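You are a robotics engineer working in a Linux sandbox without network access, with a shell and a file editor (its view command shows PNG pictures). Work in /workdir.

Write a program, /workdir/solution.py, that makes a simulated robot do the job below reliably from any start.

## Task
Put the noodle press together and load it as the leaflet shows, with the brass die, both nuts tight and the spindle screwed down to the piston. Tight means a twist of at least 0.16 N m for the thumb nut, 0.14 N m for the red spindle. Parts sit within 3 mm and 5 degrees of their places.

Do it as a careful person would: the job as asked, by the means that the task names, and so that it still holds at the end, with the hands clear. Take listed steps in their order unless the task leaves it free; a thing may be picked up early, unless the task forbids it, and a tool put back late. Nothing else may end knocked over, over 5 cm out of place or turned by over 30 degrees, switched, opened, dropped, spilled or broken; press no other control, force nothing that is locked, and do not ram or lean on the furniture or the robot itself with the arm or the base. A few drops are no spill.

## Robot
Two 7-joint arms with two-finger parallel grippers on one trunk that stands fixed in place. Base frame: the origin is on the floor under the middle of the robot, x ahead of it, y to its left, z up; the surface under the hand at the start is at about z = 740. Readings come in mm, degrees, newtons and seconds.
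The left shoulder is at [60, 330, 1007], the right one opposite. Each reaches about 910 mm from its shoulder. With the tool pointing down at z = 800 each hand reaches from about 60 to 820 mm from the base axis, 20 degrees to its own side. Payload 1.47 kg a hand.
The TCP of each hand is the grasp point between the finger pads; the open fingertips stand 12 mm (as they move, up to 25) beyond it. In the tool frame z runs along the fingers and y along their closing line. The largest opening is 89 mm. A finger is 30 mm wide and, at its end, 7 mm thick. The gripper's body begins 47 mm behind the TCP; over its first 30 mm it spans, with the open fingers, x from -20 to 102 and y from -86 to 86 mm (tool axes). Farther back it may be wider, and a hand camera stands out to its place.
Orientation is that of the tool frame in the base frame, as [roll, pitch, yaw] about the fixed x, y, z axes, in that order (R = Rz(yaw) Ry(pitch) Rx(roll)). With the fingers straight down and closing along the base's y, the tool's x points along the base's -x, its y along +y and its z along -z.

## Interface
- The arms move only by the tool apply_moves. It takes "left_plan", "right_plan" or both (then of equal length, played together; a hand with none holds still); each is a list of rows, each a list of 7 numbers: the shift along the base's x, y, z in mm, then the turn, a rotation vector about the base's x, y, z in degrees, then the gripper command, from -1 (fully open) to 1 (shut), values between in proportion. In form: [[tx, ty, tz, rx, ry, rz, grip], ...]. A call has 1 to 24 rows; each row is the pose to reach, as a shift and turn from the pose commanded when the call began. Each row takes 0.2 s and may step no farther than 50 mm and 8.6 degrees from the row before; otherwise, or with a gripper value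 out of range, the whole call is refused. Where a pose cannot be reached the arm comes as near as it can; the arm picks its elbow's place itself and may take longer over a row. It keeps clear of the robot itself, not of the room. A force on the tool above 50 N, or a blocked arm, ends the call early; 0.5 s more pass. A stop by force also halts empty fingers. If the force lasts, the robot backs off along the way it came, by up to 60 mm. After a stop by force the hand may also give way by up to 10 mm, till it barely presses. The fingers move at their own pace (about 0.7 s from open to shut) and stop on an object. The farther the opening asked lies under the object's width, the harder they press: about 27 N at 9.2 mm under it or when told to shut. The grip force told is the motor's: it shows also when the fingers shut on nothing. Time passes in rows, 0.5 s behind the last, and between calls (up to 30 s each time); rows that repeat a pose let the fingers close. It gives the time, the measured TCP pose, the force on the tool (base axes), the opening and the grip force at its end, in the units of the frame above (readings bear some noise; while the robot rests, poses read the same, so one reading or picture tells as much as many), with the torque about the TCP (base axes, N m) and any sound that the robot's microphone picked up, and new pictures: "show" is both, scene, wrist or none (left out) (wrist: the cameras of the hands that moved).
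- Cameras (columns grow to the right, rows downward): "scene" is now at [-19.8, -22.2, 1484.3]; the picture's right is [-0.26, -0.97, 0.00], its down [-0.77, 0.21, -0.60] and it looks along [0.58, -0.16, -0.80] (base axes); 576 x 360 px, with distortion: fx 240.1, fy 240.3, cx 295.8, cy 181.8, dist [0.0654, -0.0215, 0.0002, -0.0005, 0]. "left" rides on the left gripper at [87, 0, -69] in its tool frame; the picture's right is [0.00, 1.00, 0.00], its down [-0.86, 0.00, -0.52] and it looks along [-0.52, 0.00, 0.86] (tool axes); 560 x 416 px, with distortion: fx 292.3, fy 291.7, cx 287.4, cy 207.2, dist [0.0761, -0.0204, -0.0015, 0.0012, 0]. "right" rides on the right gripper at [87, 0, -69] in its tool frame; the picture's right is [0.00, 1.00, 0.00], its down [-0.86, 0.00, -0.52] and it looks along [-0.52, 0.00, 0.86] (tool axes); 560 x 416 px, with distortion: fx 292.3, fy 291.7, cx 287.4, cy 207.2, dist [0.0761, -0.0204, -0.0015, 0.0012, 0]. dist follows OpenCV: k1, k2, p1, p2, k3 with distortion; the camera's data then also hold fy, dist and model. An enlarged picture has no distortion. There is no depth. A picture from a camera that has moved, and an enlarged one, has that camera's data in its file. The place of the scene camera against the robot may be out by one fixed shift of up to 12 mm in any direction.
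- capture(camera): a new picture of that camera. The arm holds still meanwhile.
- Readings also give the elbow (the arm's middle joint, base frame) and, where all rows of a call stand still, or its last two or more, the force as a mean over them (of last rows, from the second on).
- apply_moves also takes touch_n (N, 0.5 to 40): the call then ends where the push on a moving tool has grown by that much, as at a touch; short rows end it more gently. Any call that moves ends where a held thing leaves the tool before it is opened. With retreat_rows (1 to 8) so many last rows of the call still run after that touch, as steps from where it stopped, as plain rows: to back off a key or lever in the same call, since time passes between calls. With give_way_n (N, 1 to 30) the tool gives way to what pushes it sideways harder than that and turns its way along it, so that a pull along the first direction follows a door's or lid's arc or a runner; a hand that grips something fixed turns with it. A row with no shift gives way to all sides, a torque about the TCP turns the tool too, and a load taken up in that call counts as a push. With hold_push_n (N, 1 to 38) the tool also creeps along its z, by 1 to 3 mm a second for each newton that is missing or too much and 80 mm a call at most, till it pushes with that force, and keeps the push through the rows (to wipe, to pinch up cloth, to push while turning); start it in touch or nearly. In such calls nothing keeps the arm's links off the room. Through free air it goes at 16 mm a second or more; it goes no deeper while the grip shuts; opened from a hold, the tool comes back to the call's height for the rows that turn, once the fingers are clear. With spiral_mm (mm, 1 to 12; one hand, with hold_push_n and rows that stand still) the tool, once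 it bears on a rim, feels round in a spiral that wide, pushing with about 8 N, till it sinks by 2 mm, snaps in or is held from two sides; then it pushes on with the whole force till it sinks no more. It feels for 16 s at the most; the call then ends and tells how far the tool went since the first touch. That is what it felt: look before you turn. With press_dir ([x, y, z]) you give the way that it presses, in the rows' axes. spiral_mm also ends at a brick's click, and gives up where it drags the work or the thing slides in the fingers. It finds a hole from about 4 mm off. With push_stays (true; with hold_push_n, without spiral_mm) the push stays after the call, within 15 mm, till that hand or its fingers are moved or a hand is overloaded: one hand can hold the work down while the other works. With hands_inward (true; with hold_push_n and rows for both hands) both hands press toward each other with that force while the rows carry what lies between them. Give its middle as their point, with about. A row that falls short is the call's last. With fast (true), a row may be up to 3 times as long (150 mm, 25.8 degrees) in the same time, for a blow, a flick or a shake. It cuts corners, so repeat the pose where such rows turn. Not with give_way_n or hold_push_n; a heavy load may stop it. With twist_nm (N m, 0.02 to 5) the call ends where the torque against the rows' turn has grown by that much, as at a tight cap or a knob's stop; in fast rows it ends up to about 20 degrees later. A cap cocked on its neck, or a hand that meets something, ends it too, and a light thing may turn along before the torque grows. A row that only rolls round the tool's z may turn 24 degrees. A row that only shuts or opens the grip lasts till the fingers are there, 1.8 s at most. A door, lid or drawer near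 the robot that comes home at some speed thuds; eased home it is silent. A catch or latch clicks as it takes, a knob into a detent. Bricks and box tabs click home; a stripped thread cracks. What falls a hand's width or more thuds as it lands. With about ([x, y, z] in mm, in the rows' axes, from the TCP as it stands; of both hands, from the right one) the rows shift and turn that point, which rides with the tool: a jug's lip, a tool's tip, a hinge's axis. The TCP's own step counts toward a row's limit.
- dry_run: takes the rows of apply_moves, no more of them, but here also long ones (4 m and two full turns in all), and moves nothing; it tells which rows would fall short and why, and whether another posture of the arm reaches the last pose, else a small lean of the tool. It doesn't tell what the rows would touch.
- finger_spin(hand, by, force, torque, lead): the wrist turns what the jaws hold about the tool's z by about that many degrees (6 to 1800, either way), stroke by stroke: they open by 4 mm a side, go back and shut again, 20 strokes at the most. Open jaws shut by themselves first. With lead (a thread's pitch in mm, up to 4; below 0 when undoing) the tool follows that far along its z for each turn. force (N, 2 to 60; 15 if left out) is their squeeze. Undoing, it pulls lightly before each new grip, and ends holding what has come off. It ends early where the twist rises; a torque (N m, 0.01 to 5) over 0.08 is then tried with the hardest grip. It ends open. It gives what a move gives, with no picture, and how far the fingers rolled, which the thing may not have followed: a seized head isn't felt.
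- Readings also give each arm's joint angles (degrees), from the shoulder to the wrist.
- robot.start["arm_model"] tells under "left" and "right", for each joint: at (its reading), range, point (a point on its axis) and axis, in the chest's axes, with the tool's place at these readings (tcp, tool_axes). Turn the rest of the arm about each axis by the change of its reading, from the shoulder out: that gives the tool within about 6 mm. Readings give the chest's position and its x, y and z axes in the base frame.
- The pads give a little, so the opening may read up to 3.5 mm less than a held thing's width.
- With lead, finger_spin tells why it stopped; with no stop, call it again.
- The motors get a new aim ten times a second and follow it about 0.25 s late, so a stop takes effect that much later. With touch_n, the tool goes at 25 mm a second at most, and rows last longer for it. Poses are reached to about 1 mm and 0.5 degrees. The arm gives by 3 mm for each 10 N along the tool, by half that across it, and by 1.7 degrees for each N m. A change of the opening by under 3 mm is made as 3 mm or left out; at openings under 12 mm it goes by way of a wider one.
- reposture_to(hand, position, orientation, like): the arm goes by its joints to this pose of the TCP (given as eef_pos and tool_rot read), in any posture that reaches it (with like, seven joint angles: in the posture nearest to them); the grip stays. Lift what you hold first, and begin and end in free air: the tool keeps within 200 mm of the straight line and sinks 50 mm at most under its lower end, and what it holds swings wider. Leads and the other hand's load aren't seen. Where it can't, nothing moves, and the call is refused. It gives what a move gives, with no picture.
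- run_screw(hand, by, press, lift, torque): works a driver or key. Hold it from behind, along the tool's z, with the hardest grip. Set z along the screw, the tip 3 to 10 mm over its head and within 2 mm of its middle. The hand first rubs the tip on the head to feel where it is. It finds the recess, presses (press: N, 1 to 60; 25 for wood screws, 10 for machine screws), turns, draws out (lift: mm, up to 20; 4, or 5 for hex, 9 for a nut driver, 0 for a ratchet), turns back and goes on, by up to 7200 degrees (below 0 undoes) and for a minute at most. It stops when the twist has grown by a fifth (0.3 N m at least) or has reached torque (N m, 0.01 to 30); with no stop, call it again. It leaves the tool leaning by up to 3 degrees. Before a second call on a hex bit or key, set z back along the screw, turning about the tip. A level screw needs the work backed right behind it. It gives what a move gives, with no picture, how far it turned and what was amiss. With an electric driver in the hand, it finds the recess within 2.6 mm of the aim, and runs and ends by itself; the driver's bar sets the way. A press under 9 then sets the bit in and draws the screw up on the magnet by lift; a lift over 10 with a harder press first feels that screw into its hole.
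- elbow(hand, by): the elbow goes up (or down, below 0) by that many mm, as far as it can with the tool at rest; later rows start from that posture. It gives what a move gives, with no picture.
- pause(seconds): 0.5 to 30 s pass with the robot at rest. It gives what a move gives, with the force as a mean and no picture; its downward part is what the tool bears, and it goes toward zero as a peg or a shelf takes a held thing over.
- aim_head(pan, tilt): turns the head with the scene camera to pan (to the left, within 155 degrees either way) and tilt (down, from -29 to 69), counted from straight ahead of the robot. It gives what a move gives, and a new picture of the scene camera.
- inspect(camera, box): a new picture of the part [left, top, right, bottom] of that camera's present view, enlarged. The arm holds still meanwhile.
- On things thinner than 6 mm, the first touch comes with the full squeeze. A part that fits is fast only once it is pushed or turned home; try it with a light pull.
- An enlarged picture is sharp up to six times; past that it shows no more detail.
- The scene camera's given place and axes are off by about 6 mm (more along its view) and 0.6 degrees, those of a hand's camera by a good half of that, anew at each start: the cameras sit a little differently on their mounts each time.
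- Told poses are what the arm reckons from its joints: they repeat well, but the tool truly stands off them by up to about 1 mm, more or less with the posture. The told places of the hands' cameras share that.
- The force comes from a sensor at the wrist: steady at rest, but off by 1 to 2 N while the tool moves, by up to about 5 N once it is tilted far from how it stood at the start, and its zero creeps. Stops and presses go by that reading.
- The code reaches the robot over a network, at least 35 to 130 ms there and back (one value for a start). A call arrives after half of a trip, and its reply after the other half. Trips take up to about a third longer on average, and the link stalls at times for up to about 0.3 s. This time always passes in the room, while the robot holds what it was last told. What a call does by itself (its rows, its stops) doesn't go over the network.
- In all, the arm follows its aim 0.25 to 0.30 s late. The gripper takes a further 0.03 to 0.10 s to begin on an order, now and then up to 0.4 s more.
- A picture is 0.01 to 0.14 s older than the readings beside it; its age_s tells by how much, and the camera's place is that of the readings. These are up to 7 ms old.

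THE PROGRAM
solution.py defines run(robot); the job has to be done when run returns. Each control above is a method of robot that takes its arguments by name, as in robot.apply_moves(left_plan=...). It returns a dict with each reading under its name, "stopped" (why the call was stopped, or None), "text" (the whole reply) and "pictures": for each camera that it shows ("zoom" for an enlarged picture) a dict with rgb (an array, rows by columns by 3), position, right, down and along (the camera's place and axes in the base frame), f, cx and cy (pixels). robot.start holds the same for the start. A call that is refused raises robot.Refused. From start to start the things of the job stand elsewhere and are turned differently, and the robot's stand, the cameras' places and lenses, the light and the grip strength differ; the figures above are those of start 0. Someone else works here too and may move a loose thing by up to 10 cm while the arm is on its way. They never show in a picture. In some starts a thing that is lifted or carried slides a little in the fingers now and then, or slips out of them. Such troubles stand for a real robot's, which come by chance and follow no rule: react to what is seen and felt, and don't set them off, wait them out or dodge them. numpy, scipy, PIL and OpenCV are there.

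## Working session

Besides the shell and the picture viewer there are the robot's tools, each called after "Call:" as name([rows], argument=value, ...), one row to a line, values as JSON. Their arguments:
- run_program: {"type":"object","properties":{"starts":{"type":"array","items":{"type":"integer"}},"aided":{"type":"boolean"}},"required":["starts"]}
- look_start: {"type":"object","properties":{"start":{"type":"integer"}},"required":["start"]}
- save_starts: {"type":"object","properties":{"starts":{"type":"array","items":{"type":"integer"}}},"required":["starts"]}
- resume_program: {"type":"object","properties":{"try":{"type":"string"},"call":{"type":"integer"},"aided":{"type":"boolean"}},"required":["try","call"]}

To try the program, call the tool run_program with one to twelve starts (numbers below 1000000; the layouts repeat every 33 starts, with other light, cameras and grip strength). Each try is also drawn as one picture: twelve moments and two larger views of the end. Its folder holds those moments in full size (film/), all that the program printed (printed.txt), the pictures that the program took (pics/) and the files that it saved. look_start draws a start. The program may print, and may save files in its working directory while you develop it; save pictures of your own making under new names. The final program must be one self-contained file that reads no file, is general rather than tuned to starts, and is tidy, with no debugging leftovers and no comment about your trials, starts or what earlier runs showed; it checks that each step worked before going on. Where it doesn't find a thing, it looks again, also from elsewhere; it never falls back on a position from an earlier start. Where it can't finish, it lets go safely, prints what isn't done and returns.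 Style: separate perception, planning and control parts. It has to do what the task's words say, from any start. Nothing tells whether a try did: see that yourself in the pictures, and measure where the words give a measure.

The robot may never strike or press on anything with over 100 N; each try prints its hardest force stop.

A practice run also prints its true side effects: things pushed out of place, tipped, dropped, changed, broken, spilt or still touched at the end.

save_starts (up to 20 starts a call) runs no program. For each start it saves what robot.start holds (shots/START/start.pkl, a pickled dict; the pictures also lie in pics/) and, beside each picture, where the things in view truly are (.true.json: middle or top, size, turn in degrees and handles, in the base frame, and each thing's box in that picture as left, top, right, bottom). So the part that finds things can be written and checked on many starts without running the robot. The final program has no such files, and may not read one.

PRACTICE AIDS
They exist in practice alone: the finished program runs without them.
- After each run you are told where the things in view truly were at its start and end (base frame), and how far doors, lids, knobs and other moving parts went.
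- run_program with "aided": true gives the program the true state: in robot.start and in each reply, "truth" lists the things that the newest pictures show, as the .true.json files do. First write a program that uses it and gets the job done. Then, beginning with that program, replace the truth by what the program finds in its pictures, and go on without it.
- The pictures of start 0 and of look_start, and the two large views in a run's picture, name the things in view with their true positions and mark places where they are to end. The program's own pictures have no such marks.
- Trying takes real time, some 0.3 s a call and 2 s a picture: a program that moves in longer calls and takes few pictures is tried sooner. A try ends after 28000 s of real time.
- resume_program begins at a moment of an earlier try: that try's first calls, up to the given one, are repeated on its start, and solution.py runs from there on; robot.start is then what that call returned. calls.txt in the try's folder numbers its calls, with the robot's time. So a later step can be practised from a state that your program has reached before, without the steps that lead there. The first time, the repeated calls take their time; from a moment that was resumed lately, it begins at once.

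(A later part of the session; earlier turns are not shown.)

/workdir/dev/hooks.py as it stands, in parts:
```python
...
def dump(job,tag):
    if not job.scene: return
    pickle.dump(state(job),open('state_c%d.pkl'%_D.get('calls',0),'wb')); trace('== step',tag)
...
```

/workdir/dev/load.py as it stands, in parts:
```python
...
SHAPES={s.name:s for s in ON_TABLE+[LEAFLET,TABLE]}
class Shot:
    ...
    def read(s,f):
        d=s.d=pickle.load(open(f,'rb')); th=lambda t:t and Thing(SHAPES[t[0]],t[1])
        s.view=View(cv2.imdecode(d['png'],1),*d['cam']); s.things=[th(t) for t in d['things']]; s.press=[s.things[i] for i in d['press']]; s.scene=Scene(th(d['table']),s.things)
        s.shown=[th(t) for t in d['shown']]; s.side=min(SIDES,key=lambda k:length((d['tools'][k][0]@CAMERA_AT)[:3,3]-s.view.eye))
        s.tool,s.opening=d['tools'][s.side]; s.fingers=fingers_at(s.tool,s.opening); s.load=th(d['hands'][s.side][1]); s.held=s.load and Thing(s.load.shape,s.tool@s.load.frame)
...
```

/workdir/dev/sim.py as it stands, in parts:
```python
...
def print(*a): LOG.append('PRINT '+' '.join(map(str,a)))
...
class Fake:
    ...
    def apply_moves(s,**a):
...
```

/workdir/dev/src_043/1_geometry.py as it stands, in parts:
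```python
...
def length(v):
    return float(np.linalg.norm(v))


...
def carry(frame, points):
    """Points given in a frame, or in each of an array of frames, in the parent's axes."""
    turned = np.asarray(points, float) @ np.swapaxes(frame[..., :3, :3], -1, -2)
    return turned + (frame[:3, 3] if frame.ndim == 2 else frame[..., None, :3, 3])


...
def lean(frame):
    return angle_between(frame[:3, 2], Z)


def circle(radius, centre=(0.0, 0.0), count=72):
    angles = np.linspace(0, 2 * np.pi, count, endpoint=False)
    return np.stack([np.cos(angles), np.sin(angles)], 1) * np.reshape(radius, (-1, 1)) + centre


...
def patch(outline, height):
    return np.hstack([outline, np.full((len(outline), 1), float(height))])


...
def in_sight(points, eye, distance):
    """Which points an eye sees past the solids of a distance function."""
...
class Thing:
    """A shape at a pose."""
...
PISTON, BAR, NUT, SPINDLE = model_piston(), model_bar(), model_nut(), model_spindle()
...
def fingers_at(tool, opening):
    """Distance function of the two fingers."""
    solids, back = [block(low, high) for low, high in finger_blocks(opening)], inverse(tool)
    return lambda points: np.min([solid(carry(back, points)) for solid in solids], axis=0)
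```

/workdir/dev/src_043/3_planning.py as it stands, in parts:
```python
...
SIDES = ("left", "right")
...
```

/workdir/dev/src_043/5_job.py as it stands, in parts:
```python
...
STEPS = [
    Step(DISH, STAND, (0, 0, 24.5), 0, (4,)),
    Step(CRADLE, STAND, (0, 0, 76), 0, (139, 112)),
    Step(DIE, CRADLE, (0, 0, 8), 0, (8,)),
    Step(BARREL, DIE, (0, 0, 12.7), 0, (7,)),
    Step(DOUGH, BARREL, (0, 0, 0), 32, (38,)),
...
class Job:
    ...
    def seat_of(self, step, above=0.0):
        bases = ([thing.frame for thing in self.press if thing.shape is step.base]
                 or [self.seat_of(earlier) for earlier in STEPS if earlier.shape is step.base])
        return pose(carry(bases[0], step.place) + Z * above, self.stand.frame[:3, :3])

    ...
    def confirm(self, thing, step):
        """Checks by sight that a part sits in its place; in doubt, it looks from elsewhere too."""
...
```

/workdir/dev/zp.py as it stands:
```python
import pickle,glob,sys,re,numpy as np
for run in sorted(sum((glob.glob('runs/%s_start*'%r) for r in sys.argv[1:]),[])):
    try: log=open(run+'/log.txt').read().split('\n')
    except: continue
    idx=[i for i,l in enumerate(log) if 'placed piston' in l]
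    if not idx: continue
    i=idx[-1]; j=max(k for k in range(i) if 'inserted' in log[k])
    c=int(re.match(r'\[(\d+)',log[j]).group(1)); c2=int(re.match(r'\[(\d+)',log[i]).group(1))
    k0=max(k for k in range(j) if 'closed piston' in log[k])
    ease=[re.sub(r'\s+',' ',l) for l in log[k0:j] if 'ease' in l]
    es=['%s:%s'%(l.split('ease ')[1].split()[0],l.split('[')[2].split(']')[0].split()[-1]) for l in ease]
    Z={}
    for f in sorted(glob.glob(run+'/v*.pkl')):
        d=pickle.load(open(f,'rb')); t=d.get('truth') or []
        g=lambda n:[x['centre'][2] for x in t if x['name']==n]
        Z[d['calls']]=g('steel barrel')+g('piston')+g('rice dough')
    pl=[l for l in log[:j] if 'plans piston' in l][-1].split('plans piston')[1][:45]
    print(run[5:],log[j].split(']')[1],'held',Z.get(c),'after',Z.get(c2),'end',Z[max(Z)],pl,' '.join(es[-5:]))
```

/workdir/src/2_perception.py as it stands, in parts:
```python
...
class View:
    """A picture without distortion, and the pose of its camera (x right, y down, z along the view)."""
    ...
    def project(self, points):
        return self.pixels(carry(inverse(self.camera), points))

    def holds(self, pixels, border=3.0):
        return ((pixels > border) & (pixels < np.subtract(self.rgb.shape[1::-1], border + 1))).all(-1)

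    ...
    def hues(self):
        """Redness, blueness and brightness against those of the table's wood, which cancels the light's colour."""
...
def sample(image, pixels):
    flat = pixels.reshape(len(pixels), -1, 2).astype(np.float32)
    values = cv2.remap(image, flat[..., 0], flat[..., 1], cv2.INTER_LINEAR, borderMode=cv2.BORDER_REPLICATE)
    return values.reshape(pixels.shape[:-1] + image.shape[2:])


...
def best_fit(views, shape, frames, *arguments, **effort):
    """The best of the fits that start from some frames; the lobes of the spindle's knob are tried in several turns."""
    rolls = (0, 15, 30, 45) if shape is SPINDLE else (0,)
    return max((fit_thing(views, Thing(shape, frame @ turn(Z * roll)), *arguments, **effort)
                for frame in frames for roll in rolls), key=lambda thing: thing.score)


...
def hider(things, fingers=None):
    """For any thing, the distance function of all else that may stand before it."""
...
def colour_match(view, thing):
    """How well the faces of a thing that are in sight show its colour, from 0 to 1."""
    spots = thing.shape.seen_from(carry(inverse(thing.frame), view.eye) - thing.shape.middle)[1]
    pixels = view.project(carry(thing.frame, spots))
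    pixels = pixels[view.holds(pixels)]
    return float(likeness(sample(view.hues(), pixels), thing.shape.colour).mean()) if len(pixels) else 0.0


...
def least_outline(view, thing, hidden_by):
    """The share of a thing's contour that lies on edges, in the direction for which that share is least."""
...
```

View /tmp/a.png

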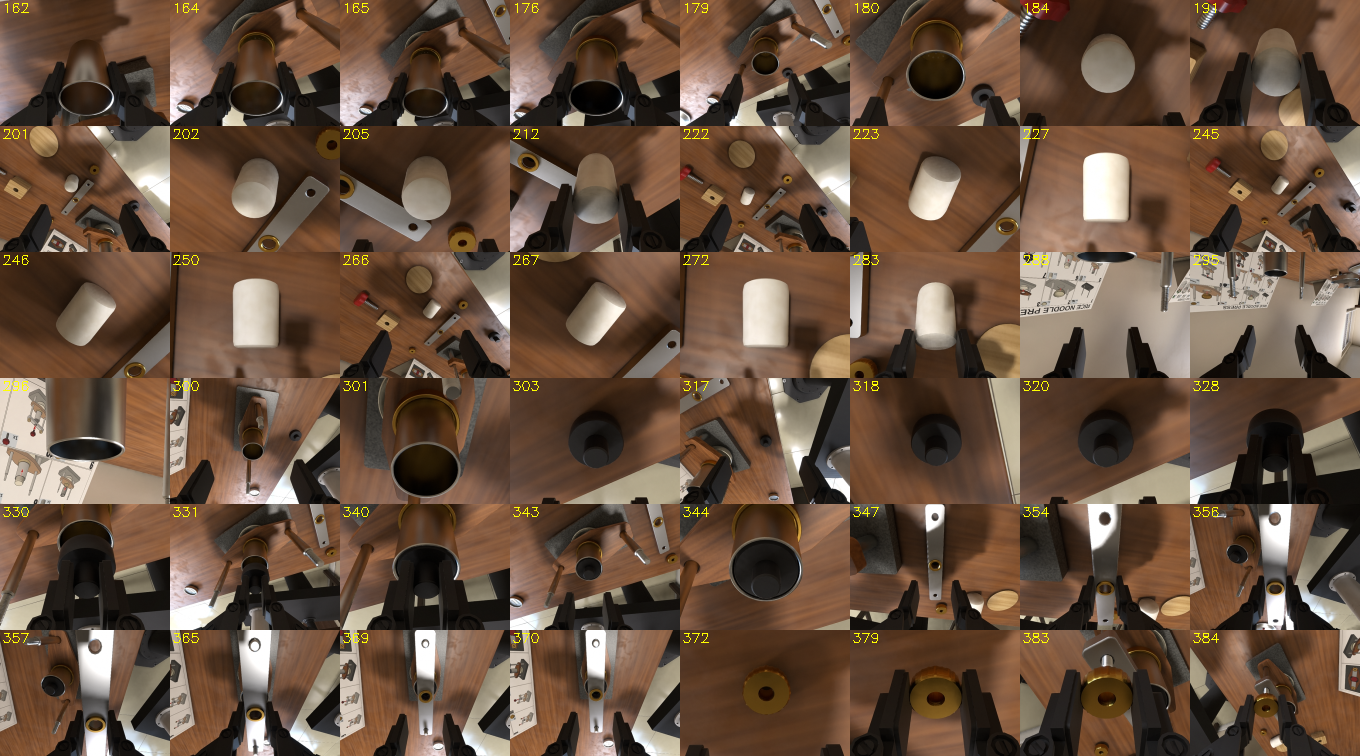

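```bash
cd /workdir && cat > dev/h3.py <<'E'
"""confirm(): scores with the part present, and with it absent (pictures taken before it was put)"""
exec(open('/workdir/dev/load.py').read())
import glob
R=[]
runs=sorted(glob.glob('/workdir/runs/04[0-2]_start*')+glob.glob('/workdir/runs/038_start*'))[int(sys.argv[1])::2]
for run in runs:
    for f in sorted(glob.glob(run+'/v*placed.pkl')):
        d=pickle.load(open(f,'rb')); v=View(cv2.imdecode(d['png'],1),*d['cam'])
        T=[Thing(SHAPES[n],F) for n,F in d['things']]; press=[T[i] for i in d['press']]; th=T[d['pending']]
        side=min(SIDES,key=lambda s:length(d['tools'][s][0][:3,3]-v.eye)); fing=fingers_at(*d['tools'][side])
        job=Job.__new__(Job); job.press=press+[th]; k=len(press)
        cases=[(1,th,press)]+([(0,Thing(STEPS[k].shape,job.seat_of(STEPS[k])),job.press)] if k<len(STEPS) else [])
        for there,t,P in cases:
            if not v.holds(v.project(t.skin)).mean()>0.7: continue
            h=hider(P,fing); s=best_fit([v],t.shape,[t.frame],(2,2,2.5,2,2,10 if t.shape is SPINDLE else 1),h); m=s.centre-t.centre
            R.append(dict(f=f,there=there,name=t.shape.name,score=s.score,miss=np.abs(m).max(),lean=lean(s.frame),colour=colour_match(v,s),least=least_outline(v,s,h),frame=s.frame,press=[(p.shape.name,p.frame) for p in P],side=side))
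pickle.dump(R,open('/tmp/h3_%s.pkl'%sys.argv[1],'wb'))
E
export OMP_NUM_THREADS=1; (for k in 0 1; do timeout 500 python3 dev/h3.py $k & done; wait); python3 - <<'E'
import pickle,numpy as np
R=pickle.load(open('/tmp/h3_0.pkl','rb'))+pickle.load(open('/tmp/h3_1.pkl','rb'))
for n in dict.fromkeys(r['name'] for r in R):
    for t in (1,0):
        S=[r for r in R if r['name']==n and r['there']==t]
        if S: print('%-10s'%n,t,len(S),*['%s %s'%(k,np.percentile([r[k] for r in S],(0,10,50,100)).round(2)) for k in('score','least','colour')],'pass',sum(r['score']>.35 and r['miss']<(4.5 if n=='dough' else 3) and r['lean']<(8 if n=='dough' else 3.5) for r in S))
E
grep -h "closed dough" runs/03[78]*/log.txt runs/04[012]*/log.txt | awk '{printf "%s/%s ",$5,$6}'; echo; grep -n "^COLOURS\|^def likeness" -A12 src/2_perception.py | cut -d- -f2- | head -40; grep -n "def hues" -A12 src/2_perception.py | cut -d- -f2-; grep -n "^def model_dough" -A8 src/1_geometry.py | cut -d- -f2-
```

```text
dish       1 37 score [0.78 0.82 0.87 0.93] least [0.67 0.72 0.8  0.88] colour [0.11 0.33 0.46 0.85] pass 34
cradle     1 34 score [0.53 0.55 0.58 0.7 ] least [0.46 0.49 0.53 0.65] colour [0.06 0.06 0.13 0.34] pass 34
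cradle     0 1 score [0.13 0.13 0.13 0.13] least [0.11 0.11 0.11 0.11] colour [0.06 0.06 0.06 0.06] pass 0
brass die  1 34 score [0.79 0.8  0.85 0.9 ] least [0.76 0.77 0.82 0.86] colour [0.63 0.74 0.84 0.92] pass 34
brass die  0 34 score [0.17 0.18 0.21 0.25] least [0.11 0.15 0.19 0.23] colour [0.03 0.04 0.06 0.09] pass 0
barrel     1 34 score [0.8  0.81 0.83 0.9 ] least [0.76 0.76 0.79 0.85] colour [0.13 0.38 0.64 0.79] pass 34
barrel     0 34 score [0.19 0.2  0.24 0.31] least [0.13 0.14 0.18 0.27] colour [0.   0.01 0.02 0.08] pass 0
dough      1 34 score [0.75 0.87 0.93 0.97] least [0.49 0.75 0.84 0.92] colour [0.01 0.01 0.1  0.24] pass 34
dough      0 34 score [0.22 0.26 0.35 0.45] least [0.1  0.14 0.25 0.4 ] colour [0.   0.   0.02 0.18] pass 17
piston     1 34 score [0.73 0.78 0.86 0.9 ] least [0.62 0.7  0.8  0.86] colour [0.05 0.19 0.35 0.85] pass 34
piston     0 34 score [0.32 0.33 0.36 0.48] least [0.22 0.24 0.3  0.4 ] colour [0.   0.01 0.06 0.19] pass 9
cross bar  1 34 score [0.56 0.64 0.69 0.77] least [0.53 0.57 0.63 0.76] colour [0.42 0.49 0.59 0.84] pass 34
thumb nut  1 66 score [0.77 0.8  0.83 0.96] least [0.73 0.76 0.79 0.93] colour [0.02 0.43 0.6  0.78] pass 66
thumb nut  0 33 score [0.14 0.15 0.22 0.46] least [0.06 0.11 0.17 0.45] colour [0.   0.   0.   0.02] pass 13
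spindle    1 32 score [0.65 0.69 0.73 0.87] least [0.56 0.63 0.69 0.84] colour [0.16 0.38 0.56 0.77] pass 32
35.20/1.8 35.60/2.1 35.70/2.2 35.30/3.0 35.20/2.2 35.60/1.9 36.00/1.8 35.30/2.3 35.10/1.5 35.60/2.4 35.70/1.7 35.50/1.4 35.10/2.4 35.70/1.8 35.60/2.0 35.50/1.9 35.10/1.7 35.30/1.3 35.60/1.7 35.70/2.4 35.20/2.1 35.60/1.8 35.70/2.2 36.40/3.2 36.10/1.9 35.60/2.1 35.60/2.8 36.00/1.4 35.70/1.7 36.00/2.1 35.50/2.4 35.30/2.3 36.00/2.0 35.50/2.3 35.70/2.0 35.70/1.5 35.60/2.5 35.30/1.7 35.10/2.1 36.00/2.1 34.80/2.4 35.60/2.2 37.20/0.1 35.20/2.0 35.50/2.1 
303:COLOURS = {
    "teak": ((0.0, 0.0, 0.0), (0.09, 0.12, 0.7)),
    "grey": ((-0.35, 0.36, 0.07), (0.08, 0.10, 0.35)),
    "cream": ((-0.32, 0.31, 0.75), (0.09, 0.12, 0.40)),
    "paper": ((-0.32, 0.33, 0.9), (0.09, 0.12, 0.35)),
    "wood": ((0.08, -0.11, 0.15), (0.07, 0.09, 0.35)),
    "pine": ((-0.16, 0.02, 0.5), (0.07, 0.12, 0.40)),
    "brass": ((-0.03, -0.62, -0.2), (0.16, 0.28, 0.60)),
    "steel": ((-0.28, 0.30, 0.2), (0.11, 0.14, 0.55)),
    "black": ((-0.34, 0.42, -0.55), (0.11, 0.13, 0.30)),
    "red": ((0.82, 0.18, -0.55), (0.28, 0.22, 0.70)),
}

-
317:def likeness(hues, colour):
    middle, spread = np.float32(COLOURS[colour])
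    return np.exp(-0.5 * (((hues - middle) / spread) ** 2).sum(-1))


def colour_match(view, thing):
    """How well the faces of a thing that are in sight show its colour, from 0 to 1."""
    spots = thing.shape.seen_from(carry(inverse(thing.frame), view.eye) - thing.shape.middle)[1]
    pixels = view.project(carry(thing.frame, spots))
    pixels = pixels[view.holds(pixels)]
    return float(likeness(sample(view.hues(), pixels), thing.shape.colour).mean()) if len(pixels) else 0.0


73:    def hues(self):
        """Redness, blueness and brightness against those of the table's wood, which cancels the light's colour."""
        if self._hues is None:
            red, green, blue = cv2.split(cv2.GaussianBlur(self.tones, (0, 0), 1.0))
            hues = np.dstack([red - green, blue - green, (red + green + blue) / 3])
            some = hues[::4, ::4].reshape(-1, 3)
            wood = some[(np.abs(some[:, 0] - 0.42) < 0.2) & (np.abs(some[:, 1] + 0.5) < 0.22)]
            self._hues = hues - (np.median(wood, axis=0) if len(wood) > 50 else np.float32((0.42, -0.5, 4.3)))
        return self._hues


def sample(image, pixels):
    flat = pixels.reshape(len(pixels), -1, 2).astype(np.float32)
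339:def model_dough(squash=1.0):
    """The dough; a grip narrows it along y."""
    profile = [(0, 0), (17.5, 0), (19.4, 2.5), (19.4, 50.5), (17.5, 53), (0, 53)]
    solid = lathed(profile)
    edges = [loop(circle(radius) * (1, squash), z, weight)
             for radius, z, weight in ((19.3, 2.0, 1.5), (18.8, 51.8, 1.0))]
    spots = [patch(circle(10, count=6), z) for z in (0, 53)] + [patch(circle(19.5, count=8), z) for z in (18, 38)]
    return Shape("dough", [lambda p: solid(p / (1, squash, 1))], edges, [(0, 19.7, 3, 50, 1.0)], spots, "cream",
                 tilts=(0, 90), squash=squash)
```

```bash
cd /workdir && grep inspect runs/043_start106/calls.txt | sed -n '49,50p'; grep -h "on thread" runs/03[78]*/log.txt runs/04[012]*/log.txt | awk '{print $NF}' | sort -n | head -12 | tr '\n' ' '; python3 - <<'E'
exec(open('/workdir/dev/load.py').read())
R=pickle.load(open('/tmp/h3_0.pkl','rb'))+pickle.load(open('/tmp/h3_1.pkl','rb'))
for t in (1,0):
    H=[]
    for r in R:
        if r['name']=='dough' and r['there']==t:
            d=pickle.load(open(r['f'],'rb')); v=View(cv2.imdecode(d['png'],1),*d['cam']); P=[Thing(SHAPES[n],F) for n,F in r['press']]
            pts=carry(r['frame'],np.vstack([patch(circle(q,count=12),53) for q in (5,10,15)])); pts=pts[in_sight(pts,v.eye,P[-1].distance)]
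            H.append([*np.median(sample(v.hues(),v.project(pts)),axis=0),len(pts)])
    print(t,np.percentile(H,(0,50,100),axis=0).round(2).T.tolist())
E
cat > solution.py <<'E'
import numpy as np
def run(robot):
    def to(o,n=2): return robot.apply_moves(left_plan=[[0,0,0,0,0,0,1-2*o/89.]]*n)
    for sq in (4.5,6,7.5,9,11):
        to(53); r=to(39.4-sq); F=[to(39.4-sq) for _ in range(5)]
        print(sq,r['left_grip_width'],r['left_gripper_force'],F[-1]['left_grip_width'],round(np.mean([f['left_gripper_force'] for f in F]),2))
    to(53)
E
```

```text
156 283.1 s inspect
163 292.7 s inspect
0.70 0.70 0.71 0.71 0.72 0.73 0.73 0.73 0.73 0.74 0.74 0.74 1 [[-0.36, -0.3, -0.22], [0.07, 0.24, 0.36], [-0.59, -0.1, 0.43], [33.0, 36.0, 36.0]]
0 [[-0.36, -0.03, 0.01], [-0.83, -0.64, 0.29], [-1.48, -0.88, 1.28], [31.0, 36.0, 36.0]]
```

Call:
resume_program(try="043_start106", call=160)

```text
start 106: the program ran to its end; ended at 329 s after 36 calls; force stops 0; side effects: none; picture: runs/044_start106/film.png
truly, at the start (base frame, mm): noodle press stand middle [534.0, 280.0, 847.0], turned -69.0 degrees; noodle dish middle [351.0, 393.0, 759.0], turned -7.0 degrees; wooden cradle middle [513.0, 577.0, 748.0], turned 137.0 degrees; brass die middle [322.0, 515.0, 750.0], turned -59.0 degrees; steel barrel middle [662.0, 309.0, 775.0], turned 25.0 degrees; rice dough middle [629.0, -154.0, 766.0], turned 108.0 degrees; piston middle [375.0, 242.0, 757.0], turned -52.0 degrees; cross bar middle [557.0, 98.0, 749.0], turned 24.0 degrees; thumb nut middle [441.0, 29.0, 748.0], turned 14.0 degrees; thumb nut middle [721.0, 139.0, 748.0], turned -67.0 degrees; red spindle middle [701.0, -132.0, 756.0], turned 92.0 degrees; dough board middle [526.0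, -106.0, 742.0], turned -75.0 degrees; spindle rest middle [696.0, -47.0, 755.0], turned -75.0 degrees; slotted steel die middle [333.0, 618.0, 750.0], turned -75.0 degrees
truly, at the end (base frame, mm): noodle press stand middle [534.0, 280.0, 847.0], turned -69.0 degrees; noodle dish middle [534.0, 280.0, 783.0], turned -81.0 degrees; wooden cradle middle [533.0, 280.0, 824.0], turned 111.0 degrees; brass die middle [534.0, 280.0, 834.0], turned -112.0 degrees; steel barrel middle [534.0, 280.0, 872.0], turned 7.0 degrees; rice dough middle [630.0, -155.0, 766.0], turned 107.0 degrees; piston middle [375.0, 242.0, 757.0], turned -52.0 degrees; cross bar middle [557.0, 98.0, 749.0], turned 24.0 degrees; thumb nut middle [441.0, 29.0, 748.0], turned 14.0 degrees; thumb nut middle [721.0, 139.0, 748.0], turned -67.0 degrees; red spindle middle [701.0, -132.0, 756.0], turned 92.0 degrees; dough board middle [526.0, -106.0, 742.0], turned -75.0 degrees; spindle rest middle [696.0, -47.0, 755.0], turned -75.0 degrees
4.5 35.5 2.0 35.5 2.2
6 34.3 3.0 34.3 2.9
7.5 33.1 3.7 33.1 3.9
9 32.4 5.9 32.4 5.62
11 30.5 7.8 30.5 7.8
```

```bash
cd /workdir && cp dev/sol_043.py solution.py && grep -n "DOUGH" src/[123]_*.py | cut -c1-170; grep -n "def yaws" -A8 src/1_geometry.py | cut -d- -f2-; for f in $(grep -l "look dough.* 90.0)\|look dough.* 8[0-9]\.[0-9])\|look dough.* 9[0-9]\.[0-9])" runs/03[3-8]*/log.txt runs/04*/log.txt); do echo $f; grep "dough" $f | grep -v found | cut -d']' -f2- | cut -c1-95 | tail -n +4 | head -7; done; python3 dev/zp.py 041 042 | sed 's/\.0//g' | cut -c1-175 | awk '{$2="";print}' | sed 's/end \[[^]]*\]//; s/\[(.Carry.*)\]//' 
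```

```text
src/1_geometry.py:436:STAND, DISH, CRADLE, BARREL, DOUGH = model_stand(), model_dish(), model_cradle(), model_barrel(), model_dough()
src/2_perception.py:412:    if shape is DOUGH or any(other.shape is BOARD and other.distance(guess.skin).min() < 3 for other in others):
src/2_perception.py:506:ON_TABLE = [STAND, DISH, CRADLE, DIE, STEEL_DIE, BARREL, DOUGH, PISTON, BAR, NUT, NUT, SPINDLE, REST, BOARD]
src/3_planning.py:168:           DOUGH: [Pinch(pose(), 41, 51, 39.4, 0), Pinch(pose(), 2, 14, 39.4, 3)],
211:    def yaws(self, tilt, step):
        """The turns about the vertical in which it looks different."""
        span = 360 if tilt % 180 else self.period
        return np.linspace(0, span, max(1, round(span / step)), endpoint=False)

    def distance(self, points):
        return np.min([solid(points) for solid in self.solids], axis=0)

    def contour(self, eye):
041_start23  -09 held [872, 908, 863] after [872, 907, 863]  
041_start30  -0.55 held [872, 908, 863] after [872, 907, 863]  
041_start45  -0.28 held [872, 905, 863] after [872, 907, 863]   0.50:2.
041_start53  0.48 held [872, 908, 863] after [872, 907, 863]  
041_start54  -0.36 held [872, 907, 863] after [872, 907, 863]  
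041_start55  18 held [872, 906, 863] after [873, 907, 863]   0.80:1.9 0.80:3.2 0.80:3.3 0.70:4.3
041_start56  -0.74 held [872, 905, 863] after [873, 907, 863]   5.20:4.4 3.50:4.4 2.20:4.9 1.40:5.3 0.20:6
041_start63  0.54 held [872, 907, 863] after [872, 907, 863]  
041_start75  -0.93 held [872, 907, 863] after [872, 907, 863]  
041_start9  -5.41 held [873, 898, 859] after [872, 906, 863]  
042_start53  -0.31 held [872, 908, 863] after [872, 908, 863]   6.10:5.6 4.20:5.5 2.30:5.4 1.40:5.8 -0.20:5.
042_start57  01 held [872, 907, 863] after [872, 907, 863]   4.50:7. 2.90:7.5 2.20:6.8 0.80:7. 0.40:7.1
042_start58  1.34 held [872, 908, 863] after [872, 907, 863]  
042_start59  0.28 held [872, 907, 863] after [872, 907, 863]   6.40:5.4 5.10:5.59 3.20:5.59 1.60:5.8 0.30
042_start60  0.19 held [872, 908, 863] after [872, 907, 863]  
042_start61  -0.16 held [872, 908, 864] after [872, 907, 863]  
042_start62  0.79 held [872, 907, 863] after [872, 907, 863]   7.40:4.7 50:4.1 3.90:4.7 1.90:4.5 0.20:4.4
042_start64  -02 held [872, 908, 863] after [872, 907, 863]  
042_start68  0.60 held [872, 909, 863] after [872, 909, 863]   5.70:4.8 3.90:5.8 2.50:6.2 1.10:6.4 0.40:5.6
042_start75  0.50 held [872, 907, 864] after [872, 907, 863]   5.60:4.1 4.30:4.2 2.80:4.4 1.30:3.8 0.40:4.
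```

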